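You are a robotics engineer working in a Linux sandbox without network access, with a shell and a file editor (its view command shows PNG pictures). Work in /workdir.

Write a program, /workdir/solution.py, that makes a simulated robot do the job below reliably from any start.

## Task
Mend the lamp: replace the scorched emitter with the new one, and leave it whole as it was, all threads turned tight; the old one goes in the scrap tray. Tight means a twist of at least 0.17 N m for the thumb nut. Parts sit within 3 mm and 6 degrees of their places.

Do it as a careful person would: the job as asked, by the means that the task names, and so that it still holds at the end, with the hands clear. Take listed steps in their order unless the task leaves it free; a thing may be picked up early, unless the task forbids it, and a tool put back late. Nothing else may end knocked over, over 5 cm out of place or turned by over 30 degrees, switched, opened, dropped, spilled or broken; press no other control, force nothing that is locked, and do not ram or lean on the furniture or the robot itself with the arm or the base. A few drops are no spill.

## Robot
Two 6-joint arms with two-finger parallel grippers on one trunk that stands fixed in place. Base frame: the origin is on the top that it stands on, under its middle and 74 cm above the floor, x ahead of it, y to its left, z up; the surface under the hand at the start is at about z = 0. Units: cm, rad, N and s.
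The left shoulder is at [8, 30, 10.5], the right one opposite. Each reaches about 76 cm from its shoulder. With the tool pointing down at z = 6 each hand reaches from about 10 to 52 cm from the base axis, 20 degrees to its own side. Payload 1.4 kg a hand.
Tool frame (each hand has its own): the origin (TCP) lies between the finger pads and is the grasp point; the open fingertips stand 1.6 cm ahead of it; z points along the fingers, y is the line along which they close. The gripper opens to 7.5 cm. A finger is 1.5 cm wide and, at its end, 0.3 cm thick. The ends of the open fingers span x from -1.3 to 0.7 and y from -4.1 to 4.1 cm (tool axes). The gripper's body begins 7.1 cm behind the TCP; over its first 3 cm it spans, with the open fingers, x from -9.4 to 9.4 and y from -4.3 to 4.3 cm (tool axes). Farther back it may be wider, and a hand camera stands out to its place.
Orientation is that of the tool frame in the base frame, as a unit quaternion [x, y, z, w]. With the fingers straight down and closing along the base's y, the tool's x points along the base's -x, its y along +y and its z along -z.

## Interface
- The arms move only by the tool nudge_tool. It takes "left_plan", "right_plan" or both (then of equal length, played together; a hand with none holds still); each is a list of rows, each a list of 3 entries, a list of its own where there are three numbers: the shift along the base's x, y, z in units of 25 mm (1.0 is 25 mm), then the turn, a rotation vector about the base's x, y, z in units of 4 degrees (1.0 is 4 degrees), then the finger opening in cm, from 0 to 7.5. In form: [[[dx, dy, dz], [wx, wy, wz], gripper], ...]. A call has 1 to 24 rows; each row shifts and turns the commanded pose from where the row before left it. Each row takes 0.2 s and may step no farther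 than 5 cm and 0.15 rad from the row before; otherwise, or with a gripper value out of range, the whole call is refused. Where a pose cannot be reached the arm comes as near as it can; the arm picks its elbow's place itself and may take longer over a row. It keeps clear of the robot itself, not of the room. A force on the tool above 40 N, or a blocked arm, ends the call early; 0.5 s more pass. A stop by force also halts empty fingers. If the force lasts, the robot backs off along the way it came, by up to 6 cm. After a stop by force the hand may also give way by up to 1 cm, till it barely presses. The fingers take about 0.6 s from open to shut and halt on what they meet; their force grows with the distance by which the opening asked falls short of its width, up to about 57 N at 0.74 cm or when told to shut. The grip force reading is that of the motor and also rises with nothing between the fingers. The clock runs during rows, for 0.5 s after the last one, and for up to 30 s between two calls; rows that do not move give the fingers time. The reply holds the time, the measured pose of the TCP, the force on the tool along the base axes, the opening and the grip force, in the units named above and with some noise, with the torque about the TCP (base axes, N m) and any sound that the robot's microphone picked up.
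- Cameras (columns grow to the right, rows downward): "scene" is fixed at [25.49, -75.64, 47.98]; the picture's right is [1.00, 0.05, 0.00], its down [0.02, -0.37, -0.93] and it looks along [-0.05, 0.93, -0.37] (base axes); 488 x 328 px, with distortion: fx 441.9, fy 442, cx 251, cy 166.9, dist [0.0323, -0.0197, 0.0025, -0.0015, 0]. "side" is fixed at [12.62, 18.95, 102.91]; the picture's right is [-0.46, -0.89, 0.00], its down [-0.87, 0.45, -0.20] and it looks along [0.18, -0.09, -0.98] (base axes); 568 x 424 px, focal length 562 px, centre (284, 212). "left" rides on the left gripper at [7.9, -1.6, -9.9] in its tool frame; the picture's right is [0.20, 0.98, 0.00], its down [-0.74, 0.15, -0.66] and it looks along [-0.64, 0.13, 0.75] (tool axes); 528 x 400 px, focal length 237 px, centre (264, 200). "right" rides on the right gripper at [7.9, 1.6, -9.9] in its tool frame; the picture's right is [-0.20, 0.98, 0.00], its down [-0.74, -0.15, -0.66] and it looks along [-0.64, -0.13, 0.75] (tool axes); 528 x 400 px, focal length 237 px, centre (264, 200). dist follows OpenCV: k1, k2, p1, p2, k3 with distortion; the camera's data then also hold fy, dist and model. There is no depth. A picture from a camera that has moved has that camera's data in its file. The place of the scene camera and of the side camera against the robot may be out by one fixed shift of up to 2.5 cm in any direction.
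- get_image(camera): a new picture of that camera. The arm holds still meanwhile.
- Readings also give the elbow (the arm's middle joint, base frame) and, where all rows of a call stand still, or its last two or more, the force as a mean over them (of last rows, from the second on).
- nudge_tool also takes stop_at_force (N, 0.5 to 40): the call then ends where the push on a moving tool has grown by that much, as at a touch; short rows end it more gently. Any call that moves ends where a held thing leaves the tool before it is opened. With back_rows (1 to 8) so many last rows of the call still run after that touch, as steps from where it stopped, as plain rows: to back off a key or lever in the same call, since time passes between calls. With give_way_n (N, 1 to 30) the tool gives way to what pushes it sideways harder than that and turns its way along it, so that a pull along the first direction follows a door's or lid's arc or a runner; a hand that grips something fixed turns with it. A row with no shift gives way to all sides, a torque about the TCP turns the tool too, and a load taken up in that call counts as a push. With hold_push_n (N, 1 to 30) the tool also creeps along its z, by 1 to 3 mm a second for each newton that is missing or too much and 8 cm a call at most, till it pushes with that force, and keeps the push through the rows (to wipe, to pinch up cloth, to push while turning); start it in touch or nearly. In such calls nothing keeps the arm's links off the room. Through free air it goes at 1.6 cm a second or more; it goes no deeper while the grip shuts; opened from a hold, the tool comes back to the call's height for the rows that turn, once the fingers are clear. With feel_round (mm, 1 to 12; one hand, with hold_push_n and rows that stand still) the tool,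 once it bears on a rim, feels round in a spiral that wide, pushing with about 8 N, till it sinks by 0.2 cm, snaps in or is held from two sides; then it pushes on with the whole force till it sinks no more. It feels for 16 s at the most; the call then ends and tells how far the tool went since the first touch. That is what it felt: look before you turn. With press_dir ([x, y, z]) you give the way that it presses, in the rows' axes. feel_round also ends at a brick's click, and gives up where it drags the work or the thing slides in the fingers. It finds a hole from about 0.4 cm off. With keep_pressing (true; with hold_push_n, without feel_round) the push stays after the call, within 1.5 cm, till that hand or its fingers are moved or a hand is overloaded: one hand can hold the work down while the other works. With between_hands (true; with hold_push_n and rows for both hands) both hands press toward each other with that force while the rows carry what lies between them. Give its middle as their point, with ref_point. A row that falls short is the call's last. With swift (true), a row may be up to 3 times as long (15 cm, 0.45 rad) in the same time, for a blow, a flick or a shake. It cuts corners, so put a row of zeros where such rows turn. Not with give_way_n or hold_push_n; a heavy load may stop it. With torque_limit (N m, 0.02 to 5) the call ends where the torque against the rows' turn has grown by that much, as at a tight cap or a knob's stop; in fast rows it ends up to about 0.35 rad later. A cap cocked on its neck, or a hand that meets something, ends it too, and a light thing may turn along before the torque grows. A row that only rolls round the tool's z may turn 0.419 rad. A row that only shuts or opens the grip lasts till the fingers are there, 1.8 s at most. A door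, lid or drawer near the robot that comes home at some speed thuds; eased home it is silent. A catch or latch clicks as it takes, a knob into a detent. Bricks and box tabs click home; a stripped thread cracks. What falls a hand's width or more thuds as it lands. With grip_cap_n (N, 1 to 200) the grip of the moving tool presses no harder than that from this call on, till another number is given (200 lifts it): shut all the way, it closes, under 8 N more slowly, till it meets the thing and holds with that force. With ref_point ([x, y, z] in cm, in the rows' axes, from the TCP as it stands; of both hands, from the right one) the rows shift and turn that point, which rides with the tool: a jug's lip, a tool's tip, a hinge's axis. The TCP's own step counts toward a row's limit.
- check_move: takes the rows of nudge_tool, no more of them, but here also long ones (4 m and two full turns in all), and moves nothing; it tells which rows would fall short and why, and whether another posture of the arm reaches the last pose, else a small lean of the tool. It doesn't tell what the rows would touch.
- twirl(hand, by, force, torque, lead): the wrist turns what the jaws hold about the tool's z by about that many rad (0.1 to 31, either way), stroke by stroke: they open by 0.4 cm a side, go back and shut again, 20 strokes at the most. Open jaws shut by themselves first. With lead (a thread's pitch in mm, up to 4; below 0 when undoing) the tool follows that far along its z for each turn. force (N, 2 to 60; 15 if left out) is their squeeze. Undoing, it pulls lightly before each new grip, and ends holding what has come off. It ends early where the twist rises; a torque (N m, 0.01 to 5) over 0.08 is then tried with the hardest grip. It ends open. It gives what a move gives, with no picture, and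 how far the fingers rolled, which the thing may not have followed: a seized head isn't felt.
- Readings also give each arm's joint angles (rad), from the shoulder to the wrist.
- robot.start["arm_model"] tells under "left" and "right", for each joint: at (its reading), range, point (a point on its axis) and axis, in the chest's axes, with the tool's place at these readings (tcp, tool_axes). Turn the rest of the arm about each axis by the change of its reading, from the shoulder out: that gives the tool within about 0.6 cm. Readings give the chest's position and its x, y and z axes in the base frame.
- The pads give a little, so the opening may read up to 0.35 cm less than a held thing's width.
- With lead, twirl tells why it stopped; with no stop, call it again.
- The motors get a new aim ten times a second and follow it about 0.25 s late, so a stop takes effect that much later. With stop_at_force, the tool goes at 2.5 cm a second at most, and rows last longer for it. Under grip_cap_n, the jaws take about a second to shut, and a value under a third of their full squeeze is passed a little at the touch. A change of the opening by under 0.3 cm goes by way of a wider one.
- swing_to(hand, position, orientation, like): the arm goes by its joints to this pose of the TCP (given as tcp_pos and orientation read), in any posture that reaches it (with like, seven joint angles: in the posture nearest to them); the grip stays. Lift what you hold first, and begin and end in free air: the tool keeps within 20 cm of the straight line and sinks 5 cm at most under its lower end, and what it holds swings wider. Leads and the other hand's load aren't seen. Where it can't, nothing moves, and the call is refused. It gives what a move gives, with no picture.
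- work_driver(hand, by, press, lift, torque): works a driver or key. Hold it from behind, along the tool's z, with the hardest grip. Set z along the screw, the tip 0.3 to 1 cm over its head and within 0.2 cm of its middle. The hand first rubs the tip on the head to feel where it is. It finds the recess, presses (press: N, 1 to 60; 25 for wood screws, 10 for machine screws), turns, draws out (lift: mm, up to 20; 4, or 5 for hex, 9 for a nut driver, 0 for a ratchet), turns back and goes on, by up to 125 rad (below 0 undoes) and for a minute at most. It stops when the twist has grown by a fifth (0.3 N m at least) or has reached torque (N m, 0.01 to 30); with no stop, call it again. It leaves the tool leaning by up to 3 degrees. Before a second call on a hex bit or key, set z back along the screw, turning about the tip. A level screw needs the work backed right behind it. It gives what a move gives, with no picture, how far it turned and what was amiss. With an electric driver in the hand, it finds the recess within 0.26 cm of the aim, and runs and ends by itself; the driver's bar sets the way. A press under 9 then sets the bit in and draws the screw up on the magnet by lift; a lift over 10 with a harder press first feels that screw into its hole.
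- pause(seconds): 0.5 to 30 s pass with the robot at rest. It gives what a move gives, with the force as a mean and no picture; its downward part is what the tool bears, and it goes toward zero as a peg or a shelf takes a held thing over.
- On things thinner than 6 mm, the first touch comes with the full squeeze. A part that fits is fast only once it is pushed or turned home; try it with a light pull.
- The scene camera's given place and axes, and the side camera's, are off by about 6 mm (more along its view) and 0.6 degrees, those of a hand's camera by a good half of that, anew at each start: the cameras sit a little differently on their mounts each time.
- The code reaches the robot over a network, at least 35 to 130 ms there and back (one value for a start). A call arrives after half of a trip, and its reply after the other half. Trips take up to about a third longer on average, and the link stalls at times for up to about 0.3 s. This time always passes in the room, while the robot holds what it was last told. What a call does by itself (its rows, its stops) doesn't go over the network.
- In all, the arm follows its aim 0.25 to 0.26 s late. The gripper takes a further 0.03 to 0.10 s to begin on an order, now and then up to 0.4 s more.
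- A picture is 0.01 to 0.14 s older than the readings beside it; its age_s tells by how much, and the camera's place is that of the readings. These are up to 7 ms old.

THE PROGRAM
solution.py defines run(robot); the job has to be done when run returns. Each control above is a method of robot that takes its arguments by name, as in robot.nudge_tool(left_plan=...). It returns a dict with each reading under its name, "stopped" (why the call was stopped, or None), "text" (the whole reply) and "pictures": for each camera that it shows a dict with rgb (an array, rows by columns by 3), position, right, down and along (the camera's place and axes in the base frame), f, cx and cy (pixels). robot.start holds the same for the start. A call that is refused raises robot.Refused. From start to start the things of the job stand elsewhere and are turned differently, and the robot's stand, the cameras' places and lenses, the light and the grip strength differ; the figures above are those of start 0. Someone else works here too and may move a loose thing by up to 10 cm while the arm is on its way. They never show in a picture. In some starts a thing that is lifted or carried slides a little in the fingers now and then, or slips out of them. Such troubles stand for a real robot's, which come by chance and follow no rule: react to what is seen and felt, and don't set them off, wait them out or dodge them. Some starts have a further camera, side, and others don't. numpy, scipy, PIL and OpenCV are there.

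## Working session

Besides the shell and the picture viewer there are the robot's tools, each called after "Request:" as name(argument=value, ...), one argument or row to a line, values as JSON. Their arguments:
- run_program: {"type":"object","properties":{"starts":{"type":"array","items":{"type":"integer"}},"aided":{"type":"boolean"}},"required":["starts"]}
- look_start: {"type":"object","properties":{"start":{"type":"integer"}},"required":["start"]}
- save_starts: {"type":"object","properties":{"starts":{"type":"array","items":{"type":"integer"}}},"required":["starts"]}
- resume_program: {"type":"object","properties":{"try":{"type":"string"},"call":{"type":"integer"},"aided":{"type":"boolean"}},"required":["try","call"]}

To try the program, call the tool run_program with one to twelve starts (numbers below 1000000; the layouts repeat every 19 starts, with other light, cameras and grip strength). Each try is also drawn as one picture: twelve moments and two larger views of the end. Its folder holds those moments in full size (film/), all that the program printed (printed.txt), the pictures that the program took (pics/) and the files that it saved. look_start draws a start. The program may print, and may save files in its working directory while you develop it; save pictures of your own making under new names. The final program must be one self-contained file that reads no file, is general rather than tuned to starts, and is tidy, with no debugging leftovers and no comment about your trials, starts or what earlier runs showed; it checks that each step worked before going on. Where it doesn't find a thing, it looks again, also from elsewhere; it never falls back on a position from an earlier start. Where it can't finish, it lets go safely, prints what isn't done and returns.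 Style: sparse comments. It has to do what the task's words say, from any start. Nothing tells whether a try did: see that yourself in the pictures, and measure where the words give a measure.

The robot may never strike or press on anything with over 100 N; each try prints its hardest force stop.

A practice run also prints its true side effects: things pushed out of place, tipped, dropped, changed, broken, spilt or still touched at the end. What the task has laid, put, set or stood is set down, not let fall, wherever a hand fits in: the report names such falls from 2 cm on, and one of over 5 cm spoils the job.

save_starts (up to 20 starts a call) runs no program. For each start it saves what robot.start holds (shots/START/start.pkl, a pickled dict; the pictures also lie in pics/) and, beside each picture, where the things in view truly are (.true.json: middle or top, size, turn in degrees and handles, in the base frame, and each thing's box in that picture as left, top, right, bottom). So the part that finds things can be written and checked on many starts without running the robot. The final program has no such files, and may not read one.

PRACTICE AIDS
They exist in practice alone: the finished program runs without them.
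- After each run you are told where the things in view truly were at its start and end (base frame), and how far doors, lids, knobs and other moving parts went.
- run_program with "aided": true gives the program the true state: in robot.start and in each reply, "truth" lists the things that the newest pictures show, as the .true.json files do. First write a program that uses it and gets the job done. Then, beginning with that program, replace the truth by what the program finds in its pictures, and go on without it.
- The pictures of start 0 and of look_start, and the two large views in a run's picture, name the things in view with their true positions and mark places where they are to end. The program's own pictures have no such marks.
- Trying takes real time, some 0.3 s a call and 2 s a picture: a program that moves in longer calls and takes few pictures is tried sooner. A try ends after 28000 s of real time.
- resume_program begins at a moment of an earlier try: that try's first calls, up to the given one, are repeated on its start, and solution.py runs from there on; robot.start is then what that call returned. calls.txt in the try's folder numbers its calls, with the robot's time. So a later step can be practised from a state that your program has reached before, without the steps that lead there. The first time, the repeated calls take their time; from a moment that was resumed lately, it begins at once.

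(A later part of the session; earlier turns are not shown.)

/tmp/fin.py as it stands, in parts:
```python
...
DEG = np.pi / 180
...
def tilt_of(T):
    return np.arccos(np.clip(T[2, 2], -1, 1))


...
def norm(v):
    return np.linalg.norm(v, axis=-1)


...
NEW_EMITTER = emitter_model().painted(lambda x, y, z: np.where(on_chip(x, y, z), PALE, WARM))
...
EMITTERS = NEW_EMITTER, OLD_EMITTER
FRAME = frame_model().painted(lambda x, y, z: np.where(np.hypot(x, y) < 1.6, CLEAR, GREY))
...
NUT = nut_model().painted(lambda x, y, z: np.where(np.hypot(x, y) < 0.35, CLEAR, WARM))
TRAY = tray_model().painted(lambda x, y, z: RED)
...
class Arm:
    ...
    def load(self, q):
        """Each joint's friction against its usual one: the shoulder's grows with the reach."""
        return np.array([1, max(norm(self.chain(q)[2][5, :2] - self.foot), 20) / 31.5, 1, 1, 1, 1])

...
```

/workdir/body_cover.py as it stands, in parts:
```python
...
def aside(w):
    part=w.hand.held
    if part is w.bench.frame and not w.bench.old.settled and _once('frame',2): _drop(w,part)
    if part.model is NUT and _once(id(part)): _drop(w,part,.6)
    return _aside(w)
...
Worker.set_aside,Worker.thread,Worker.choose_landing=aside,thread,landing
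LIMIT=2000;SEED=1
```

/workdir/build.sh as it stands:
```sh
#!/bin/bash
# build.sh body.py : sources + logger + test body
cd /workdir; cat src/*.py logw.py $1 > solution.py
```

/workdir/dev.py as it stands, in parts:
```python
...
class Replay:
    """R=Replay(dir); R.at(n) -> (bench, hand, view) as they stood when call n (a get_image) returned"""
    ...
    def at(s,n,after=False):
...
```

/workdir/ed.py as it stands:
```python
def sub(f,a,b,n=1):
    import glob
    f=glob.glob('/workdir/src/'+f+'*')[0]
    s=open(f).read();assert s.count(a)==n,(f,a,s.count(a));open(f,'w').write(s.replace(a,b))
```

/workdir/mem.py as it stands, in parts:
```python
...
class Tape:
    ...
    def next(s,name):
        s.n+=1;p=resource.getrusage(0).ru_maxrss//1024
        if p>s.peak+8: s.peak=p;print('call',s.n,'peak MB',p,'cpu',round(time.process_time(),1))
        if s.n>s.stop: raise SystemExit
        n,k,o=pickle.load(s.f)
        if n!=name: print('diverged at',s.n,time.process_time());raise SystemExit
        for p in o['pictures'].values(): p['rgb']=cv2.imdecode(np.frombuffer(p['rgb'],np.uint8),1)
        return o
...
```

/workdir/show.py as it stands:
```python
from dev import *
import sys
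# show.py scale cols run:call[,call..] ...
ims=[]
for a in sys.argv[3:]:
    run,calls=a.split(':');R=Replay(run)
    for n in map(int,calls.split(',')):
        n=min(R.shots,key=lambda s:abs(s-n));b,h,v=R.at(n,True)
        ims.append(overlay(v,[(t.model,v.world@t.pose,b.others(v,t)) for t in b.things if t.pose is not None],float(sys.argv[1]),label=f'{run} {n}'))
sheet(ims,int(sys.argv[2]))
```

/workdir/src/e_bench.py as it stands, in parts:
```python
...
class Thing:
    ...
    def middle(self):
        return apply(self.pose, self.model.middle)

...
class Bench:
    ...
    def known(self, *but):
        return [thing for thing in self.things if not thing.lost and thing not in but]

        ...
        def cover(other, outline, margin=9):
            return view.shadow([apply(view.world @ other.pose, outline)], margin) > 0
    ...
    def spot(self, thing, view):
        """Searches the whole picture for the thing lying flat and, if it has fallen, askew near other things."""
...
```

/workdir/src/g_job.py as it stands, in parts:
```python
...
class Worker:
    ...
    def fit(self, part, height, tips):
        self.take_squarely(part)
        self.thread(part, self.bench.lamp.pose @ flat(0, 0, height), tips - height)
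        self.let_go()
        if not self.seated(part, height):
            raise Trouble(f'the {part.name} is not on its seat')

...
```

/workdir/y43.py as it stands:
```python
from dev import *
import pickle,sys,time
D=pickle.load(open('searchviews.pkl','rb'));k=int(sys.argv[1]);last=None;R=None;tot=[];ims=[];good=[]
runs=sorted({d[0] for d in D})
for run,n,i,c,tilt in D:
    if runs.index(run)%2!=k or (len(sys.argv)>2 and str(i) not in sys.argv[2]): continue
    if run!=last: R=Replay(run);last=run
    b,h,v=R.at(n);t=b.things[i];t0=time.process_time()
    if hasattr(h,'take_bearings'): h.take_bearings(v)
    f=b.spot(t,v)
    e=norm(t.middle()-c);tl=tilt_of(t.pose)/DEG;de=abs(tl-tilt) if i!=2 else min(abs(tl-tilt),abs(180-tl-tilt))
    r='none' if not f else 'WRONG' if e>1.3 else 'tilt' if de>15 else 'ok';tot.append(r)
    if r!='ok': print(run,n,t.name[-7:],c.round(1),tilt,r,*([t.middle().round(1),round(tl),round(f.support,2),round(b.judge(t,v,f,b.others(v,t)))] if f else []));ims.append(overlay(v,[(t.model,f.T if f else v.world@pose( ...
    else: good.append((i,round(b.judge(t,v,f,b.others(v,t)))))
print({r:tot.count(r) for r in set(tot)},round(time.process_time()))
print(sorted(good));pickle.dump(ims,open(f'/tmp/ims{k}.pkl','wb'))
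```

Request:
run_program(
  starts=[343,344,345,346,347,348,349,350,351,353],
  aided=true,
)

```text
start 343: the program ran to its end; ended at 1518 s after 689 calls; force stops 0; side effects: none; picture: runs/043_start343/film.png
truly, at the start (base frame, cm): new emitter middle [34.2, -22.4, 0.6], turned 10.0 degrees; window frame middle [33.8, -10.5, 6.7], turned -90.0 degrees; thumb nut middle [33.8, -7.1, 7.9], turned -90.0 degrees; thumb nut middle [33.8, -13.9, 7.9], turned -90.0 degrees; scorched emitter middle [33.8, -10.5, 5.6], turned -90.0 degrees; lamp scrap top [33.6, -35.7, 0.4], turned -64.0 degrees; scrap tray middle [33.6, -35.7, 1.5], turned -64.0 degrees; leaflet middle [55.6, -2.7, 13.3], turned -73.0 degrees
truly, at the end (base frame, cm): new emitter middle [33.8, -10.5, 5.6], turned 90.0 degrees; window frame middle [33.8, -10.5, 6.7], turned -89.0 degrees; thumb nut middle [33.8, -7.1, 7.9], turned 161.0 degrees; thumb nut middle [33.8, -13.9, 7.9], turned 67.0 degrees; scorched emitter middle [33.5, -35.8, 1.0], turned 134.0 degrees; lamp scrap top [33.6, -35.7, 0.4], turned -64.0 degrees; scrap tray middle [33.6, -35.7, 1.5], turned -64.0 degrees; tip board middle [40.8, -69.5, 0.9], turned -90.0 degrees; check valve middle [30.8, -74.5, 1.5], turned -90.0 degrees
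The lamp is mended.

start 344: the program ran to its end; ended at 2001 s after 814 calls; force stops 0; side effects: lamp nut1 is still touched; picture: runs/043_start344/film.png
truly, at the start (base frame, cm): new emitter middle [29.1, 5.1, 0.6], turned 160.0 degrees; window frame middle [28.8, -5.5, 6.7], turned -90.0 degrees; thumb nut middle [28.8, -2.1, 7.9], turned -90.0 degrees; thumb nut middle [28.8, -8.9, 7.9], turned -90.0 degrees; scorched emitter middle [28.8, -5.5, 5.6], turned -90.0 degrees; lamp scrap top [35.4, -24.6, 0.4], turned -7.0 degrees; scrap tray middle [35.4, -24.6, 1.5], turned -7.0 degrees; leaflet middle [54.6, 6.9, 13.3], turned -79.0 degrees; check valve middle [25.8, -59.5, 1.5], turned -90.0 degrees; tip board middle [35.8, -64.5, 0.9], turned -90.0 degrees; check valve middle [26.4, -64.5, 1.5], turned -90.0 degrees; dosing tip middle [35.8, -68.7, 2.6], turned -90.0 degrees; check valve middle [25.8, -69.5, 1.5], turned -90.0 degrees
truly, at the end (base frame, cm): new emitter middle [28.8, -5.5, 5.6], turned 90.0 degrees; window frame middle [28.8, -5.5, 6.7], turned -90.0 degrees; thumb nut middle [28.8, -2.1, 8.0], turned 171.0 degrees; thumb nut middle [28.8, -8.9, 7.9], turned 110.0 degrees; scorched emitter middle [35.1, -24.5, 1.0], turned -101.0 degrees; lamp scrap top [35.4, -24.6, 0.4], turned -7.0 degrees; scrap tray middle [35.4, -24.6, 1.5], turned -7.0 degrees; leaflet middle [54.6, 6.9, 13.3], turned -79.0 degrees
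FAILED n f
    if Logged.t>LIMIT: raise KeyboardInterrupt('too long')
                       ^^^^^^^^^^^^^^^^^^^^^^^^^^^^^^^^^^^
KeyboardInterrupt: too long

start 345: the program ran to its end; ended at 1041 s after 522 calls; force stops 0; side effects: none; picture: runs/043_start345/film.png
truly, at the start (base frame, cm): new emitter middle [13.8, -13.4, 0.6], turned 50.0 degrees; window frame middle [28.8, -5.5, 6.7], turned -90.0 degrees; thumb nut middle [28.8, -2.1, 7.9], turned -90.0 degrees; thumb nut middle [28.8, -8.9, 7.9], turned -90.0 degrees; scorched emitter middle [28.8, -5.5, 5.6], turned -90.0 degrees; lamp scrap top [36.3, -19.2, 0.4], turned 24.0 degrees; scrap tray middle [36.3, -19.2, 1.5], turned 24.0 degrees; leaflet middle [59.7, -5.3, 13.3], turned -94.0 degrees; dosing tip middle [35.8, -64.5, 2.6], turned -90.0 degrees; tip board middle [35.8, -64.5, 0.9], turned -90.0 degrees; check valve middle [26.4, -64.5, 1.5], turned -90.0 degrees; dosing tip middle [35.8, -68.7, 2.6], turned -90.0 degrees; check valve middle [25.8, -69.5, 1.5], turned -90.0 degrees
truly, at the end (base frame, cm): new emitter middle [28.8, -5.5, 5.6], turned 90.0 degrees; window frame middle [28.8, -5.5, 6.7], turned -89.0 degrees; thumb nut middle [28.8, -2.1, 7.9], turned -94.0 degrees; thumb nut middle [28.8, -8.9, 7.9], turned 113.0 degrees; scorched emitter middle [36.2, -19.2, 2.4], turned -48.0 degrees; lamp scrap top [36.3, -19.2, 0.4], turned 24.0 degrees; check valve middle [25.8, -59.5, 1.5], turned -90.0 degrees; scrap tray middle [36.3, -19.2, 1.5], turned 24.0 degrees; check valve middle [26.4, -64.5, 1.5], turned -90.0 degrees; dosing tip middle [35.8, -64.5, 2.6], turned -90.0 degrees; tip board middle [35.8, -64.5, 0.9], turned -90.0 degrees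; check valve middle [25.8, -69.5, 1.5], turned -90.0 degrees; dosing tip middle [35.8, -68.7, 2.6], turned -90.0 degrees
The lamp is mended.

start 346: the program ran to its end; ended at 1175 s after 556 calls; force stops 0; side effects: none; picture: runs/043_start346/film.png
truly, at the start (base frame, cm): new emitter middle [24.4, 18.5, 0.6], turned 164.0 degrees; window frame middle [33.8, 19.5, 6.7], turned -90.0 degrees; thumb nut middle [33.8, 22.9, 7.9], turned -90.0 degrees; thumb nut middle [33.8, 16.1, 7.9], turned -90.0 degrees; scorched emitter middle [33.8, 19.5, 5.6], turned -90.0 degrees; lamp scrap top [34.8, -9.5, 0.4], turned -90.0 degrees; dosing tip middle [40.8, -35.3, 2.6], turned -90.0 degrees; dosing tip middle [40.8, -39.5, 2.6], turned -90.0 degrees; check valve middle [30.8, -34.5, 1.5], turned -90.0 degrees; tip board middle [40.8, -39.5, 0.9], turned -90.0 degrees; leaflet middle [55.3, 33.4, 13.3], turned -99.0 degrees; check valve middle [31.4, -39.5, 1.5], turned -90.0 degrees; dosing tip middle [40.8, -43.7, 2.6], turned -90.0 degrees; check valve middle [30.8, -44.5, 1.5], turned -90.0 degrees; scrap tray middle [34.8, -9.5, 1.5], turned -90.0 degrees; leaflet middle [62.7, -62.5, 13.3], turned -90.0 degrees
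truly, at the end (base frame, cm): new emitter middle [33.8, 19.5, 5.6], turned 90.0 degrees; window frame middle [33.8, 19.5, 6.7], turned -90.0 degrees; thumb nut middle [33.8, 22.9, 7.9], turned -47.0 degrees; thumb nut middle [33.8, 16.1, 7.9], turned -24.0 degrees; scorched emitter middle [34.8, -9.2, 1.0], turned -54.0 degrees; lamp scrap top [34.8, -9.5, 0.4], turned -90.0 degrees; check valve middle [31.4, -39.5, 1.5], turned -90.0 degrees; check valve middle [30.8, -44.5, 1.5], turned -90.0 degrees; check valve middle [30.8, -34.5, 1.5], turned -90.0 degrees; dosing tip middle [40.8, -39.5, 2.6], turned -90.0 degrees; dosing tip middle [40.8, -43.7, 2.6], turned -90.0 degrees; dosing tip middle [40.8, -35.3, 2.6], turned -90.0 degrees; tip board middle [40.8, -39.5, 0.9], turned -90.0 degrees; leaflet middle [55.3, 33.4, 13.3], turned -99.0 degrees; scrap tray middle [34.8, -9.5, 1.5], turned -90.0 degrees; leaflet middle [62.7, -62.5, 13.3], turned -90.0 degrees
The lamp is mended.

start 347: the program ran to its end; ended at 1595 s after 589 calls; force stops 0; side effects: none; picture: runs/043_start347/film.png
truly, at the start (base frame, cm): new emitter middle [18.1, -2.8, 0.6], turned 142.0 degrees; window frame middle [28.8, -5.5, 6.7], turned -90.0 degrees; thumb nut middle [28.8, -2.1, 7.9], turned -90.0 degrees; thumb nut middle [28.8, -8.9, 7.9], turned -90.0 degrees; scorched emitter middle [28.8, -5.5, 5.6], turned -90.0 degrees; lamp scrap top [32.8, -22.8, 0.4], turned -99.0 degrees; scrap tray middle [32.8, -22.8, 1.5], turned -99.0 degrees; leaflet middle [57.0, -7.2, 13.3], turned -77.0 degrees; dosing tip middle [35.8, -60.3, 2.6], turned -90.0 degrees; check valve middle [25.8, -59.5, 1.5], turned -90.0 degrees; dosing tip middle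 [35.8, -64.5, 2.6], turned -90.0 degrees; tip board middle [35.8, -64.5, 0.9], turned -90.0 degrees; check valve middle [25.8, -69.5, 1.5], turned -90.0 degrees
truly, at the end (base frame, cm): new emitter middle [18.1, -2.8, 0.6], turned 142.0 degrees; window frame middle [28.8, -5.5, 6.7], turned -90.0 degrees; thumb nut middle [18.0, -4.0, 2.0], turned 45.0 degrees; thumb nut middle [28.8, -8.9, 7.9], turned -90.0 degrees; scorched emitter middle [28.8, -5.5, 5.6], turned -90.0 degrees; lamp scrap top [32.8, -22.8, 0.4], turned -99.0 degrees; scrap tray middle [32.8, -22.8, 1.5], turned -99.0 degrees; check valve middle [25.8, -59.5, 1.5], turned -90.0 degrees; dosing tip middle [35.8, -60.3, 2.6], turned -90.0 degrees; check valve middle [26.4, -64.5, 1.5], turned -90.0 degrees; dosing tip middle [35.8, -64.5, 2.6], turned -90.0 degrees; tip board middle [35.8, -64.5, 0.9], turned -90.0 degrees; check valve middle [25.8, -69.5, 1.5], turned -90.0 degrees; leaflet middle [57.0, -7.2, 13.3], turned -77.0 degrees
Stopped: the thumb nut was not found. Not done: take off the first thumb nut, take off the second thumb nut, lift off the window frame, put the scorched emitter in the scrap tray, fit the new emitter, put the window frame back, screw on the first thumb nut, screw on the second thumb nut, tighten the thumb nuts, check the lamp, check the scrap tray.

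start 348: the program ran to its end; ended at 1674 s after 725 calls; force stops 0; side effects: none; picture: runs/043_start348/film.png
truly, at the start (base frame, cm): new emitter middle [20.3, 7.8, 0.6], turned 89.0 degrees; window frame middle [33.8, 19.5, 6.7], turned -90.0 degrees; thumb nut middle [33.8, 22.9, 7.9], turned -90.0 degrees; thumb nut middle [33.8, 16.1, 7.9], turned -90.0 degrees; scorched emitter middle [33.8, 19.5, 5.6], turned -90.0 degrees; lamp scrap top [34.8, -9.5, 0.4], turned -90.0 degrees; dosing tip middle [40.8, -35.3, 2.6], turned -90.0 degrees; dosing tip middle [40.8, -39.5, 2.6], turned -90.0 degrees; check valve middle [30.8, -34.5, 1.5], turned -90.0 degrees; tip board middle [40.8, -39.5, 0.9], turned -90.0 degrees; check valve middle [31.4, -39.5, 1.5], turned -90.0 degrees; dosing tip middle [40.8, -43.7, 2.6], turned -90.0 degrees; check valve middle [30.8, -44.5, 1.5], turned -90.0 degrees; scrap tray middle [34.8, -9.5, 1.5], turned -90.0 degrees; leaflet middle [62.1, 6.9, 13.3], turned -74.0 degrees; leaflet middle [62.7, -62.5, 13.3], turned -90.0 degrees
truly, at the end (base frame, cm): new emitter middle [33.8, 19.5, 5.6], turned 90.0 degrees; window frame middle [33.8, 19.5, 6.7], turned 90.0 degrees; thumb nut middle [33.8, 22.9, 7.9], turned 86.0 degrees; thumb nut middle [33.8, 16.1, 7.9], turned 98.0 degrees; scorched emitter middle [32.6, -8.3, 1.0], turned 23.0 degrees; lamp scrap top [34.8, -9.5, 0.4], turned -90.0 degrees; check valve middle [31.4, -39.5, 1.5], turned -90.0 degrees; check valve middle [30.8, -44.5, 1.5], turned -90.0 degrees; check valve middle [30.8, -34.5, 1.5], turned -90.0 degrees; dosing tip middle [40.8, -39.5, 2.6], turned -90.0 degrees; dosing tip middle [40.8, -43.7, 2.6],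 turned -90.0 degrees; dosing tip middle [40.8, -35.3, 2.6], turned -90.0 degrees; tip board middle [40.8, -39.5, 0.9], turned -90.0 degrees; scrap tray middle [34.8, -9.5, 1.5], turned -90.0 degrees; leaflet middle [62.7, -62.5, 13.3], turned -90.0 degrees
The lamp is mended.

start 349: the program ran to its end; ended at 870 s after 445 calls; force stops 0; side effects: none; picture: runs/043_start349/film.png
truly, at the start (base frame, cm): new emitter middle [20.3, -13.7, 0.6], turned 155.0 degrees; window frame middle [28.8, -5.5, 6.7], turned -90.0 degrees; thumb nut middle [28.8, -2.1, 7.9], turned -90.0 degrees; thumb nut middle [28.8, -8.9, 7.9], turned -90.0 degrees; scorched emitter middle [28.8, -5.5, 5.6], turned -90.0 degrees; lamp scrap top [30.9, -28.0, 0.4], turned -153.0 degrees; scrap tray middle [30.9, -28.0, 1.5], turned -153.0 degrees; leaflet middle [59.7, -13.1, 13.3], turned -91.0 degrees; dosing tip middle [35.8, -60.3, 2.6], turned -90.0 degrees; check valve middle [25.8, -59.5, 1.5], turned -90.0 degrees; dosing tip middle [35.8, -64.5, 2.6], turned -90.0 degrees; tip board middle [35.8, -64.5, 0.9], turned -90.0 degrees; check valve middle [26.4, -64.5, 1.5], turned -90.0 degrees; dosing tip middle [35.8, -68.7, 2.6], turned -90.0 degrees
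truly, at the end (base frame, cm): new emitter middle [28.8, -5.5, 5.6], turned -90.0 degrees; window frame middle [28.8, -5.5, 6.7], turned -89.0 degrees; thumb nut middle [28.8, -2.1, 7.9], turned 84.0 degrees; thumb nut middle [28.8, -8.9, 7.9], turned 116.0 degrees; scorched emitter middle [30.7, -27.8, 1.0], turned -89.0 degrees; lamp scrap top [30.9, -28.0, 0.4], turned -153.0 degrees; scrap tray middle [30.9, -28.0, 1.5], turned -153.0 degrees; check valve middle [25.8, -59.5, 1.5], turned -90.0 degrees; dosing tip middle [35.8, -60.3, 2.6], turned -90.0 degrees; check valve middle [26.4, -64.5, 1.5], turned -90.0 degrees; dosing tip middle [35.8, -64.5, 2.6], turned -90.0 degrees; tip board middle [35.8, -64.5, 0.9], turned -90.0 degrees; check valve middle [25.8, -69.5, 1.5], turned -90.0 degrees; dosing tip middle [35.8, -68.7, 2.6], turned -90.0 degrees; leaflet middle [59.7, -13.1, 13.3], turned -91.0 degrees
The lamp is mended.

start 350: the program ran to its end; ended at 1004 s after 493 calls; force stops 0; side effects: none; picture: runs/043_start350/film.png
truly, at the start (base frame, cm): new emitter middle [18.5, 13.6, 0.6], turned 22.0 degrees; window frame middle [33.8, 19.5, 6.7], turned -90.0 degrees; thumb nut middle [33.8, 22.9, 7.9], turned -90.0 degrees; thumb nut middle [33.8, 16.1, 7.9], turned -90.0 degrees; scorched emitter middle [33.8, 19.5, 5.6], turned -90.0 degrees; lamp scrap top [34.8, -9.5, 0.4], turned -90.0 degrees; dosing tip middle [40.8, -35.3, 2.6], turned -90.0 degrees; dosing tip middle [40.8, -39.5, 2.6], turned -90.0 degrees; check valve middle [30.8, -34.5, 1.5], turned -90.0 degrees; tip board middle [40.8, -39.5, 0.9], turned -90.0 degrees; leaflet middle [55.9, 22.2, 13.3], turned -84.0 degrees; check valve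 middle [31.4, -39.5, 1.5], turned -90.0 degrees; dosing tip middle [40.8, -43.7, 2.6], turned -90.0 degrees; check valve middle [30.8, -44.5, 1.5], turned -90.0 degrees; scrap tray middle [34.8, -9.5, 1.5], turned -90.0 degrees; leaflet middle [62.7, -62.5, 13.3], turned -90.0 degrees
truly, at the end (base frame, cm): new emitter middle [33.8, 19.5, 5.6], turned -89.0 degrees; window frame middle [33.8, 19.5, 6.7], turned -90.0 degrees; thumb nut middle [33.8, 22.9, 7.9], turned 102.0 degrees; thumb nut middle [33.8, 16.1, 7.9], turned 108.0 degrees; scorched emitter middle [34.2, -9.3, 2.4], turned 140.0 degrees; lamp scrap top [34.8, -9.5, 0.4], turned -90.0 degrees; check valve middle [31.4, -39.5, 1.5], turned -90.0 degrees; check valve middle [30.8, -44.5, 1.5], turned -90.0 degrees; check valve middle [30.8, -34.5, 1.5], turned -90.0 degrees; dosing tip middle [40.8, -39.5, 2.6], turned -90.0 degrees; dosing tip middle [40.8, -43.7, 2.6], turned -90.0 degrees; dosing tip middle [40.8, -35.3, 2.6], turned -90.0 degrees; tip board middle [40.8, -39.5, 0.9], turned -90.0 degrees; scrap tray middle [34.8, -9.5, 1.5], turned -90.0 degrees; leaflet middle [55.9, 22.2, 13.3], turned -84.0 degrees; leaflet middle [62.7, -62.5, 13.3], turned -90.0 degrees
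The lamp is mended.

start 351: the program ran to its end; ended at 1360 s after 677 calls; force stops 0; side effects: none; picture: runs/043_start351/film.png
truly, at the start (base frame, cm): new emitter middle [40.6, -4.9, 0.6], turned -85.0 degrees; window frame middle [28.8, -5.5, 6.7], turned -90.0 degrees; thumb nut middle [28.8, -2.1, 7.9], turned -90.0 degrees; thumb nut middle [28.8, -8.9, 7.9], turned -90.0 degrees; scorched emitter middle [28.8, -5.5, 5.6], turned -90.0 degrees; lamp scrap top [24.3, -24.6, 0.4], turned -6.0 degrees; scrap tray middle [24.3, -24.6, 1.5], turned -6.0 degrees; leaflet middle [58.0, -11.1, 13.3], turned -85.0 degrees; tip board middle [35.8, -64.5, 0.9], turned -90.0 degrees; check valve middle [25.8, -69.5, 1.5], turned -90.0 degrees
truly, at the end (base frame, cm): new emitter middle [28.8, -5.5, 5.6], turned -90.0 degrees; window frame middle [28.8, -5.5, 6.7], turned -89.0 degrees; thumb nut middle [28.8, -2.1, 7.9], turned 82.0 degrees; thumb nut middle [28.8, -8.9, 7.9], turned 107.0 degrees; scorched emitter middle [23.2, -26.8, 1.0], turned -117.0 degrees; lamp scrap top [24.3, -24.6, 0.4], turned -6.0 degrees; scrap tray middle [24.3, -24.6, 1.5], turned -6.0 degrees; check valve middle [25.8, -59.5, 1.5], turned -90.0 degrees; check valve middle [26.4, -64.5, 1.5], turned -90.0 degrees; tip board middle [35.8, -64.5, 0.9], turned -90.0 degrees; check valve middle [25.8, -69.5, 1.5], turned -90.0 degrees; leaflet middle [58.0, -11.1, 13.3], turned -85.0 degrees
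The lamp is mended.

start 353: the program ran to its end; ended at 1185 s after 609 calls; force stops 0; side effects: none; picture: runs/043_start353/film.png
truly, at the start (base frame, cm): new emitter middle [39.0, 28.8, 0.6], turned 58.0 degrees; window frame middle [33.8, 19.5, 6.7], turned -90.0 degrees; thumb nut middle [33.8, 22.9, 7.9], turned -90.0 degrees; thumb nut middle [33.8, 16.1, 7.9], turned -90.0 degrees; scorched emitter middle [33.8, 19.5, 5.6], turned -90.0 degrees; dosing tip middle [40.8, -35.3, 2.6], turned -90.0 degrees; dosing tip middle [40.8, -39.5, 2.6], turned -90.0 degrees; check valve middle [30.8, -34.5, 1.5], turned -90.0 degrees; tip board middle [40.8, -39.5, 0.9], turned -90.0 degrees; check valve middle [31.4, -39.5, 1.5], turned -90.0 degrees; dosing tip middle [40.8, -43.7, 2.6], turned -90.0 degrees; check valve middle [30.8, -44.5, 1.5], turned -90.0 degrees; scrap tray middle [34.8, -9.5, 1.5], turned -90.0 degrees; leaflet middle [64.6, 17.8, 13.3], turned -82.0 degrees; leaflet middle [62.7, -62.5, 13.3], turned -90.0 degrees
truly, at the end (base frame, cm): new emitter middle [33.8, 19.5, 5.6], turned -90.0 degrees; window frame middle [33.8, 19.5, 6.7], turned -90.0 degrees; thumb nut middle [33.8, 22.9, 7.9], turned 17.0 degrees; thumb nut middle [33.8, 16.1, 7.9], turned -158.0 degrees; scorched emitter middle [33.7, -9.2, 1.0], turned 48.0 degrees; lamp scrap top [34.8, -9.5, 0.4], turned -90.0 degrees; check valve middle [31.4, -39.5, 1.5], turned -90.0 degrees; check valve middle [30.8, -44.5, 1.5], turned -90.0 degrees; check valve middle [30.8, -34.5, 1.5], turned -90.0 degrees; dosing tip middle [40.8, -43.7, 2.6], turned -90.0 degrees; dosing tip middle [40.8, -35.3, 2.6], turned -90.0 degrees; tip board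 middle [40.8, -39.5, 0.9], turned -90.0 degrees; scrap tray middle [34.8, -9.5, 1.5], turned -90.0 degrees; leaflet middle [62.7, -62.5, 13.3], turned -90.0 degrees; leaflet middle [64.6, 17.8, 13.3], turned -82.0 degrees
The lamp is mended.
```

```bash
cd /workdir; cat > cv.sh <<'E'
#!/bin/bash
for d in runs/$1*; do echo -n "== ${d: -3} "; awk '$3=="TROUBLE"&&$4=="DROP"{printf "| %s %s>%s ",$1,$6,$9;next} $3=="TROUBLE"{printf "T%s(%s %s %s) ",$1,$(NF-2),$(NF-1),$NF} $3=="FOUND"{printf "%s%s ",substr($4,1,1),$NF} $3=="shove"{printf "S "} /Error/{print}' $d/out.txt | cut -c1-520; done
E
chmod +x cv.sh; ./cv.sh 043; awk '$1>=70 && $1<=92' runs/043_start347/out.txt | grep 'judge\|TROUBLE\|confirm' | sed 's/thumb nut//' | tr -s ' ' | cut -c1-110 | head -24
```

```text
== 343 | 71 nut>emitter T131(was not found) t0 | 253 frame>emitter w0 | 267 frame>emitter w13 | 299 emitter>emitter s8 | 331 emitter>nut n34 | 371 frame>nut w29 | 449 nut>nut t180 t0 
== 344 | 137 frame>emitter w11 | 159 frame>nut w23 T173(frame slipped out) w23 | 239 emitter>frame n0 T290(frame slipped out) w0 | 360 nut>nut T443(was not found) T526(was not found) t90 T643(was not found) t90 
== 345 | 140 frame>emitter w0 | 156 frame>emitter w13 T183(emitter slipped out) T185(the measured one) s33 | 246 frame>nut w0 t0 | 314 nut>nut t0 
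== 346 | 76 nut>emitter t80 | 152 nut>emitter t0 | 188 frame>emitter w0 | 202 frame>emitter w0 | 229 emitter>emitter s0 t0 | 327 nut>nut t90 t0 
== 347 | 72 nut>emitter T125(was not found) T182(was not found) T239(was not found) T298(was not found) T357(was not found) T416(was not found) T473(was not found) T530(was not found) T587(was not found) 
== 348 | 75 nut>emitter T137(was not found) T205(was not found) t0 | 350 frame>emitter w0 | 364 frame>emitter w20 | 397 emitter>emitter s180 | 465 frame>nut w22 t0 
== 349 | 138 frame>emitter w11 | 155 frame>nut w0 
== 350 | 142 frame>emitter w12 | 160 frame>nut w13 | 192 emitter>nut s26 | 250 frame>nut w22 
== 351 | 74 nut>emitter t180 T144(frame slipped out) w0 T155(frame slipped out) T157(the measured one) w0 | 171 frame>emitter w15 | 194 frame>emitter w72 w0 | 231 emitter>nut s27 T243(emitter slipped out) T245(the measured one) s31 | 279 emitter>frame n0 | 459 nut>nut t20 
== 353 | 78 nut>emitter t0 | 150 nut>nut t180 | 182 frame>emitter w0 | 198 frame>nut w13 | 229 emitter>emitter s0 | 261 emitter>nut n0 T276(emitter slipped out) n0 | 364 nut>nut t90 t0 t90 
72 189 TROUBLE DROP on new emitter [17.44 -3.72 6.53]
74 191 judge False 0.34 0.37 0.68 0.26 0.0 1 [28.08 -8.61 9. ] 39
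74 191 judge False 0.39 0.36 0.54 0.26 0.0 3 [28.12 -8.84 9.05] 39
74 191 judge False 0.32 0.52 0.32 0.47 0.01 0 [34.43 -5.22 0.47] 39
74 191 judge False 0.5 0.66 0.03 0.0 0.01 0 [34.08 -5.3 0.42] 39
74 191 judge False 0.36 0.37 0.68 0.26 0.0 2 [28.09 -8.61 8.98] 39
74 191 judge False 0.41 0.41 0.43 0.0 0.0 2 [27.5 -9.12 8.97] 0
74 191 judge False 0.37 0.37 0.62 0.3 0.0 3 [28.03 -8.77 9.13] 39
74 191 judge False 0.41 0.37 0.68 0.32 0.0 3 [28.02 -8.68 9.09] 39
74 191 judge False 0.23 0.39 0.7 0.27 0.0 -1 [28.09 -8.53 9. ] 39
74 191 judge False 0.36 0.35 0.69 0.29 0.0 2 [28. -8.67 9.12] 39
74 191 judge False 0.52 0.51 0.32 0.0 0.0 2 [30.19 -7.84 6.54] 44
74 191 judge False 0.52 0.43 0.55 0.0 0.0 1 [29.21 -8.68 7.45] 63
74 191 judge False 0.49 0.16 0.04 0.17 0.01 0 [29.43 -8.25 6.2 ] 70
76 199 judge False 0.6 0.43 0.94 0.02 0.0 13 [28.37 -8.94 7.49] 0
76 199 judge False 0.49 0.45 0.6 0.28 0.0 6 [29.18 -8.71 8.42] 90
76 199 judge False 0.28 0.31 0.78 0.0 0.0 -1 [27.01 -9.98 7.46] 39
76 199 judge False 0.3 0.39 0.77 0.0 0.0 0 [26.88 -9.33 7.5 ] 39
76 199 judge False 0.6 0.43 0.93 0.02 0.0 13 [28.38 -8.94 7.48] 0
76 199 judge False 0.23 0.45 0.79 0.24 0.0 -4 [28.37 -9.64 8.05] 90
76 199 judge False 0.28 0.43 0.9 0.0 0.0 0 [27.63 -9.03 8.92] 180
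76 199 judge False 0.6 0.43 0.94 0.02 0.0 13 [28.37 -8.95 7.49] 0
76 199 judge False 0.61 0.42 1.0 0.05 0.0 13 [27.48 -9.26 8.3 ] 0
76 199 judge False 0.52 0.37 1.0 0.35 0.0 6 [28.35 -8.98 8.37] 48
```

```bash
cd /workdir && cat reg.sh; python3 show.py 0.8 4 043_start347:74,76,78,80 043_start343:73,75,77,79 043_start348:77,79,81,83 043_start344:362,364,366,368
```

```text
(python y43.py 0 $1 > /tmp/a0 & python y43.py 1 $1 > /tmp/a1; wait); cat /tmp/a0 /tmp/a1
python -c "
from dev import *
import pickle
sheet(sum((pickle.load(open(f'/tmp/ims{k}.pkl','rb')) for k in (0,1)),[]),6)"
```

View /workdir/pics/o.png

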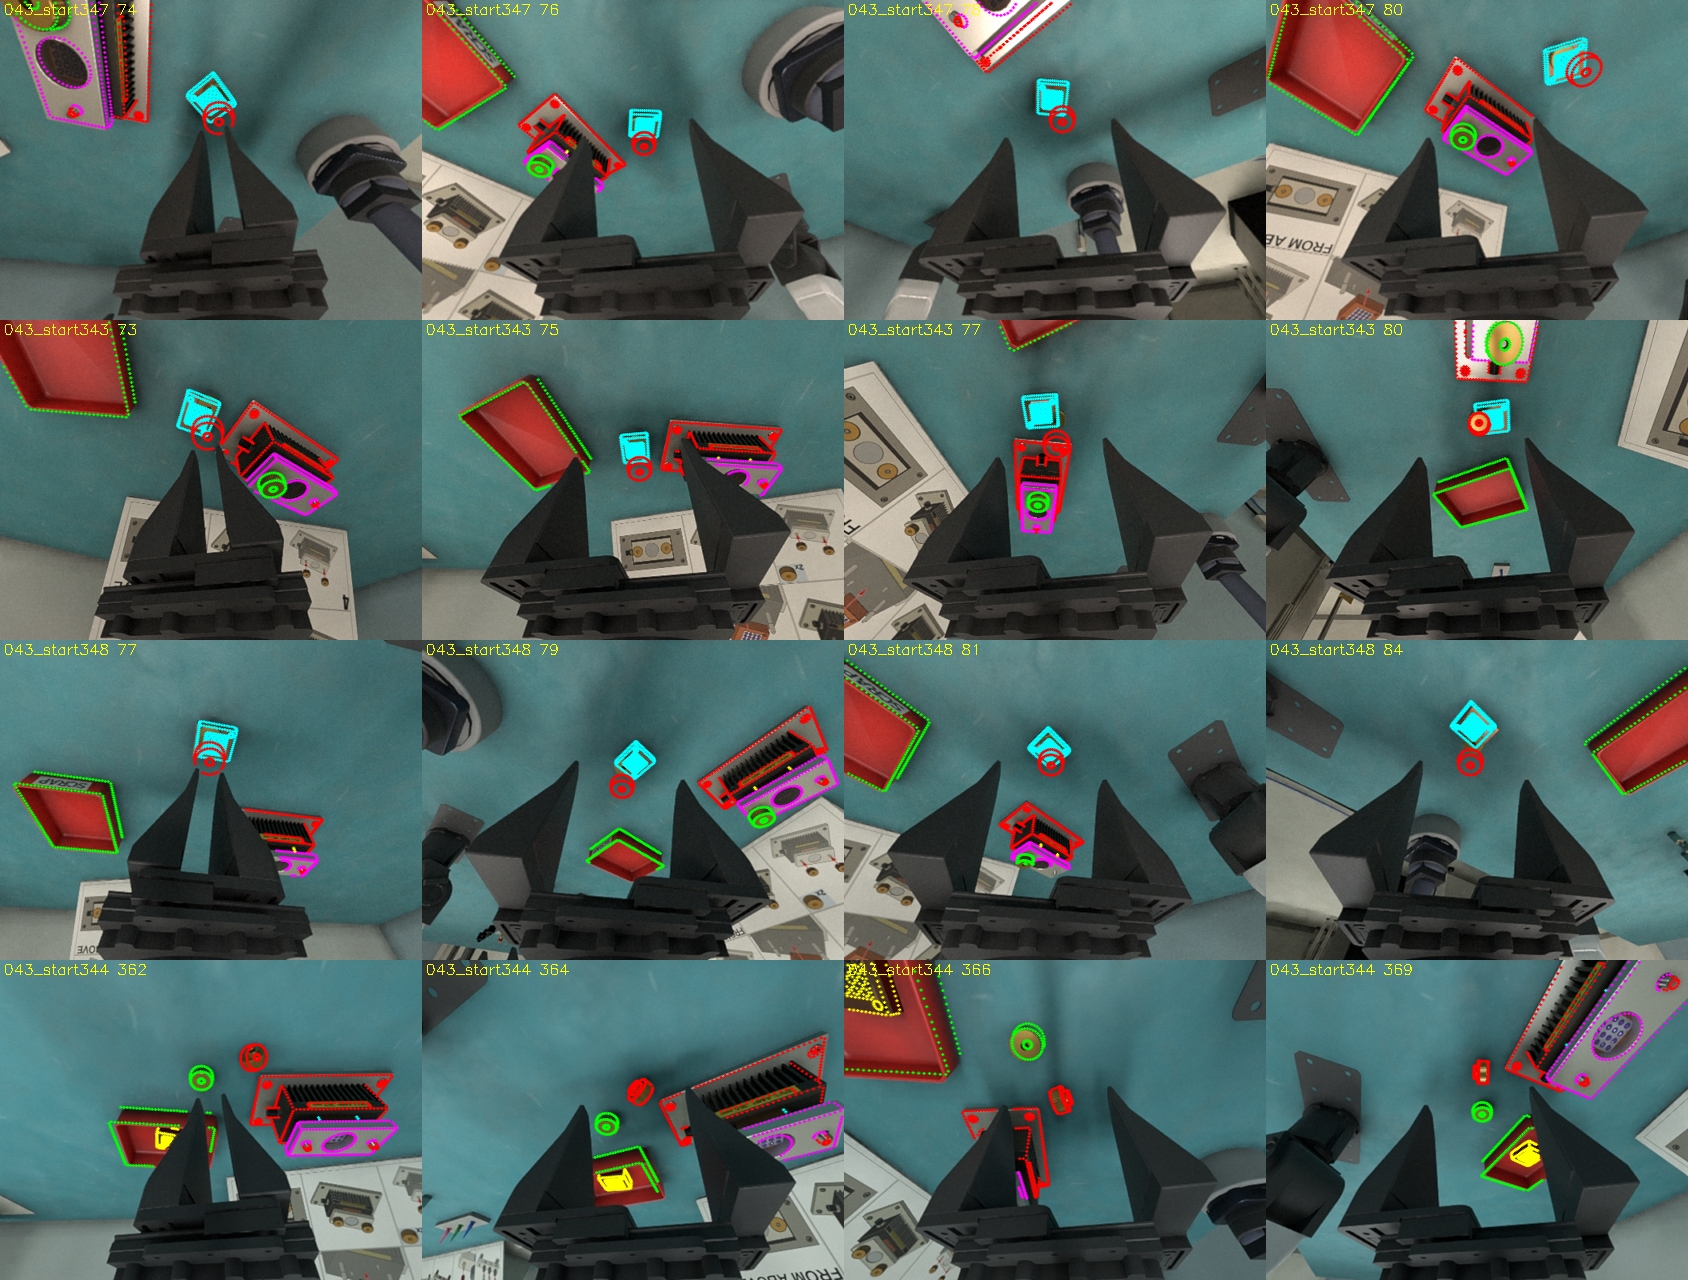

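```bash
cd /workdir && awk '$1>=360 && $1<=660 && ($3=="confirm"||$3=="FOUND"||$3=="grip"||$3=="closed")' runs/043_start344/out.txt | tr -s ' ' | cut -c1-120 | head -24; python3 - <<'E'
from dev import *
L=load('runs/043_start344',pics=False);last=None;out=[]
for i in range(360,700):
    n,k,o=L[i]
    if n=='get_image':
        c=sorted(tuple(t['centre']) for t in o['truth'] if t['name']=='thumb nut' and 0.9<t['centre'][2]<3)
        if c and c!=last: out.append(f'{i}:{c[0]}');last=c
print(' '.join(out[:30]))
E
cat y43.py | head -30
```

```text
364 738 confirm False [ 23.29 -14.67 1.23] 90 2 [(0.43, 67), (0.38, 64)]
366 746 confirm False [ 23.29 -14.67 1.23] 90 3 [(0.43, 67), (0.38, 64), (0.34, 63)]
369 758 confirm False [ 23.29 -14.67 1.23] 90 4 [(0.43, 67), (0.38, 64), (0.34, 63), (0.4, 47)]
373 777 confirm False [ 23.49 -14.54 1.23] 90 2 [(0.62, 42)]
375 786 confirm False [ 23.49 -14.54 1.23] 90 3 [(0.62, 42)]
386 825 confirm False [ 23.49 -14.82 1.23] 90 2 [(0.66, 70)]
388 833 confirm False [ 23.49 -14.82 1.23] 90 3 [(0.66, 70)]
394 855 confirm False [ 23.74 -14.49 1.23] 90 2 [(0.6, 27)]
397 866 confirm False [ 23.74 -14.49 1.23] 90 3 [(0.6, 27)]
415 916 confirm False [ 23.81 -14.53 1.23] 90 2 [(0.66, 28)]
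417 924 confirm False [ 23.81 -14.53 1.23] 90 3 [(0.66, 28)]
421 937 confirm False [ 23.6 -14.74 1.23] 90 2 [(0.61, 27)]
423 946 confirm False [ 23.6 -14.74 1.23] 90 3 [(0.61, 27)]
427 960 confirm False [ 23.55 -14.6 1.23] 90 2 [(0.64, 54)]
429 970 confirm False [ 23.55 -14.6 1.23] 90 3 [(0.64, 54)]
449 1035 confirm False [ 23.35 -14.62 1.23] 90 2 [(0.37, 65), (0.34, 63)]
451 1044 confirm False [ 23.35 -14.62 1.23] 90 3 [(0.37, 65), (0.34, 63), (0.34, 62)]
454 1057 confirm False [ 23.36 -14.62 1.23] 90 4 [(0.37, 65), (0.34, 63), (0.33, 62), (0.43, 58)]
466 1103 confirm False [ 23.41 -14.87 1.23] 90 2 [(0.7, 72)]
468 1110 confirm False [ 23.41 -14.87 1.23] 90 3 [(0.7, 72)]
474 1127 confirm False [ 23.77 -14.54 1.23] 90 2 [(0.62, 28)]
477 1136 confirm False [ 23.77 -14.54 1.23] 90 3 [(0.62, 28)]
495 1180 confirm False [ 23.7 -14.56 1.23] 90 2 [(0.64, 30)]
497 1187 confirm False [ 23.7 -14.56 1.23] 90 3 [(0.64, 30)]
362:(22.3, -14.3, 1.2) 655:(22.2, -14.2, 2.6) 662:(17.0, -11.7, 1.2) 674:(17.1, -11.7, 2.6) 689:(19.0, -9.5, 2.2)
from dev import *
import pickle,sys,time
D=pickle.load(open('searchviews.pkl','rb'));k=int(sys.argv[1]);last=None;R=None;tot=[];ims=[];good=[]
runs=sorted({d[0] for d in D})
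for run,n,i,c,tilt in D:
    if runs.index(run)%2!=k or (len(sys.argv)>2 and str(i) not in sys.argv[2]): continue
    if run!=last: R=Replay(run);last=run
    b,h,v=R.at(n);t=b.things[i];t0=time.process_time()
    if hasattr(h,'take_bearings'): h.take_bearings(v)
    f=b.spot(t,v)
    e=norm(t.middle()-c);tl=tilt_of(t.pose)/DEG;de=abs(tl-tilt) if i!=2 else min(abs(tl-tilt),abs(180-tl-tilt))
    r='none' if not f else 'WRONG' if e>1.3 else 'tilt' if de>15 else 'ok';tot.append(r)
    if r!='ok': print(run,n,t.name[-7:],c.round(1),tilt,r,*([t.middle().round(1),round(tl),round(f.support,2),round(b.judge(t,v,f,b.others(v,t)))] if f else []));ims.append(overlay(v,[(t.model,f.T if f else v.world@pose(c),b.others(v,t))],1,(260,200),label=f'{run[-3:]} {n} {r}'))
    else: good.append((i,round(b.judge(t,v,f,b.others(v,t)))))
print({r:tot.count(r) for r in set(tot)},round(time.process_time()))
print(sorted(good));pickle.dump(ims,open(f'/tmp/ims{k}.pkl','wb'))
```

```bash
cd /workdir && cat > y85.py <<'E'
from dev import *
import re
for d in sorted(glob.glob('runs/03[3-9]*')+glob.glob('runs/04[013]*')):
    L=None;name=None
    for l in open(d+'/out.txt'):
        p=l.split()
        if len(p)>4 and p[2]=='judge': name=p[3]+' '+p[4]
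        if len(p)>3 and p[2]=='confirm' and p[3]=='False':
            f=eval(l[l.rindex('['):]);r={'thumb nut':NUT,'window frame':FRAME,'scrap tray':TRAY}.get(name,NEW_EMITTER).radius;bar=61+8*(min(r,5)-len(f))
            if len(f)>2 and any(s>0.55-0.05*len(f) and c>bar for s,c in f):
                c=np.array(re.search(r'\[(.*?)\]',l).group(1).split(),float);L=L or load(d,pics=False)
                e=[round(norm(c-t['centre']),1) for t in L[int(p[0])][2].get('truth',[]) if t['name']==name]
                print(d[5:],p[0],name,f,min(e,default=None))
E
python3 y85.py; cat > y86.py <<'E'
from dev import *
import sys
for run,a in (('043_start347',74),('043_start343',73),('043_start348',77)):
    R=Replay(run);out=[]
    for n in [s for s in R.shots if s>=a][:8]:
        b,h,v=R.at(a);t=next(x for x in b.nuts if x.lost);P0=t.pose;b,h,v=R.at(n);t.pose,t.lost=P0,True
        c=[x['centre'] for x in R.L[n][2]['truth'] if x['name']=='thumb nut' and x['centre'][2]<5]
        f=b.spot(t,v);out.append(f and c and (float(round(norm(t.middle()-c[0]),1)),round(tilt_of(t.pose)/DEG),round(f.score)))
    print(run,c,out)
E
python3 y86.py; cp -r src src_043; cat > e12.py <<'E'
from ed import sub
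sub('e_bench','''        covers += [cover(other, other.model.outline) for other in self.known(thing) if other.model.colour == colour]
''','''        for other in self.known(thing):
            # A fallen nut may lie on an emitter.
            beneath = thing.model is NUT and other.model in EMITTERS and not (thing.settled or other.mounted)
            covers += [cover(other, other.model.outline)] if other.model.colour == colour and not beneath else []
''')
sub('g_job','''            bar = 61 + 8 * (min(thing.model.radius, 5) - len(fits))
            sure = len(fits) > 1 and any(fit.support > 0.45 and fit.score > bar for fit in fits)
''','''            support, score = 0.55 - 0.05 * len(fits), 61 + 8 * (min(thing.model.radius, 5) - len(fits))
            sure = len(fits) > 1 and any(fit.support > support and fit.score > score for fit in fits)
''')
E
python3 e12.py; python3 y86.py
```

```text
033_start304 253 new emitter [(0.44, 49), (0.46, 58), (0.47, 65)] 1.1
033_start304 256 new emitter [(0.44, 49), (0.46, 58), (0.47, 65), (0.51, 57)] 1.1
033_start304 348 new emitter [(0.43, 55), (0.4, 55), (0.44, 65)] 1.2
033_start304 351 new emitter [(0.43, 55), (0.4, 55), (0.44, 65), (0.53, 48)] 1.2
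033_start306 505 window frame [(0.54, 74), (0.47, 84), (0.41, 73)] 48.1
033_start306 508 window frame [(0.54, 74), (0.47, 84), (0.41, 73), (0.42, 76)] 48.1
033_start307 393 window frame [(0.5, 81), (0.54, 81), (0.41, 72)] 34.6
033_start307 396 window frame [(0.5, 81), (0.54, 81), (0.41, 72), (0.5, 72)] 34.6
033_start307 477 window frame [(0.48, 76), (0.47, 66), (0.44, 59), (0.45, 67)] 34.6
034_start316 726 window frame [(0.42, 78), (0.4, 80), (0.43, 74)] 9.9
034_start316 738 window frame [(0.45, 69), (0.43, 78), (0.4, 74)] 9.6
038_start331 604 thumb nut [(0.38, 65), (0.33, 64), (0.44, 45), (0.41, 66)] 0.3
043_start344 366 thumb nut [(0.43, 67), (0.38, 64), (0.34, 63)] 1.1
043_start344 369 thumb nut [(0.43, 67), (0.38, 64), (0.34, 63), (0.4, 47)] 1.1
043_start344 454 thumb nut [(0.37, 65), (0.34, 63), (0.33, 62), (0.43, 58)] 1.1
043_start344 537 thumb nut [(0.39, 66), (0.37, 64), (0.34, 62), (0.45, 59)] 1.1
043_start347 [[18.0, -4.0, 2.0]] [None, None, None, None, None, (0.4, 0, 52), None, None]
043_start343 [[32.5, -22.0, 2.0]] [None, None, (1.1, 0, 47), (1.4, 39, 47), None, None, None, None]
043_start348 [[19.1, 7.2, 2.0]] [None, None, None, None, None, None, None, None]
043_start347 [[18.0, -4.0, 2.0]] [(0.4, 0, 47), (0.4, 0, 44), (0.3, 0, 42), (0.4, 0, 44), (1.7, 125, 37), (0.4, 0, 70), (0.5, 0, 45), (0.4, 0, 58)]
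043_start343 [[32.5, -22.0, 2.0]] [(1.1, 13, 61), (1.0, 0, 52), (1.1, 0, 67), (1.4, 39, 65), (1.0, 0, 58), (1.1, 0, 57), (1.0, 0, 53), None]
043_start348 [[19.1, 7.2, 2.0]] [(1.1, 0, 40), (1.1, 0, 59), (1.3, 0, 42), (1.3, 0, 63), (4.1, 64, 46), None, (4.0, 90, 52), (1.6, 26, 60)]
```

```bash
cd /workdir && cat > e13.py <<'E'
from ed import sub
sub('g_job','''            support, score = 0.55 - 0.05 * len(fits), 61 + 8 * (min(thing.model.radius, 5) - len(fits))
''','''            support = 0.35 if thing.model is NUT and len(fits) > 2 else 0.45
            score = 61 + 8 * (min(thing.model.radius, 5) - len(fits))
''')
E
python3 e13.py; bash reg.sh 56 > /tmp/new56.txt 2>&1; mv src src_tmp; cp -r src_043 src; bash reg.sh 56 > /tmp/old56.txt 2>&1; rm -r src; mv src_tmp src; grep '^{' /tmp/old56.txt /tmp/new56.txt; grep WRONG /tmp/new56.txt | cut -c1-120; echo; grep WRONG /tmp/old56.txt | cut -c1-120; grep -c beneath src/e_bench.py
```

```text
/tmp/old56.txt:{'tilt': 6, 'ok': 22} 81
/tmp/old56.txt:{'WRONG': 5, 'ok': 39, 'none': 1, 'tilt': 2} 163
/tmp/new56.txt:{'ok': 22, 'tilt': 6} 104
/tmp/new56.txt:{'tilt': 3, 'WRONG': 6, 'ok': 38} 168
032_start215 269 umb nut [35.8 18.9  8.3] 90 WRONG [38.1 18.9  5.9] 77 0.48 118
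032_start220 296 umb nut [19.  13.   0.8] 180 WRONG [36.4 26.8  2.5] 53 0.55 82
032_start223 165 umb nut [31.7 10.9  1.2] 53 WRONG [44.  21.1  0.7] 180 0.6 129
032_start223 203 umb nut [31.7 10.9  1.2] 53 WRONG [43.9 21.1  0.7] 180 0.56 128
032_start223 203 umb nut [31.7 10.9  1.2] 53 WRONG [43.9 21.1  0.7] 180 0.57 129
032_start223 233 umb nut [31.7 10.9  1.2] 53 WRONG [44.  20.9  0.7] 180 0.57 123
{'tilt': 3, 'WRONG': 6, 'ok': 38} 168

032_start215 269 umb nut [35.8 18.9  8.3] 90 WRONG [42.2 18.2  1.2] 90 0.4 116
032_start223 165 umb nut [31.7 10.9  1.2] 53 WRONG [44.  21.1  0.7] 180 0.6 129
032_start223 203 umb nut [31.7 10.9  1.2] 53 WRONG [43.9 21.1  0.7] 180 0.56 128
032_start223 203 umb nut [31.7 10.9  1.2] 53 WRONG [44.  21.1  0.7] 180 0.57 129
032_start223 233 umb nut [31.7 10.9  1.2] 53 WRONG [44.  20.9  0.7] 180 0.57 128
{'WRONG': 5, 'ok': 39, 'none': 1, 'tilt': 2} 163
2
```

```bash
cd /workdir && ls -d src src_tmp 2>&1; diff -r src_043 src | grep -c '^[<>]'; sed -i 's/_drop(w,part,.6)/_drop(w,part,1)/; s/_once(.frame.,2)/_once("frame",1)/; s/LIMIT=2000;SEED=1/LIMIT=2400;SEED=2/' body_cover.py && ./build.sh body_cover.py && python3 -m py_compile solution.py && grep -c 'beneath\|def in_the_way' solution.py && rm -rf src_044 && cp -r src src_044
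```

```text
ls: cannot access 'src_tmp': No such file or directory
src
10
3
```

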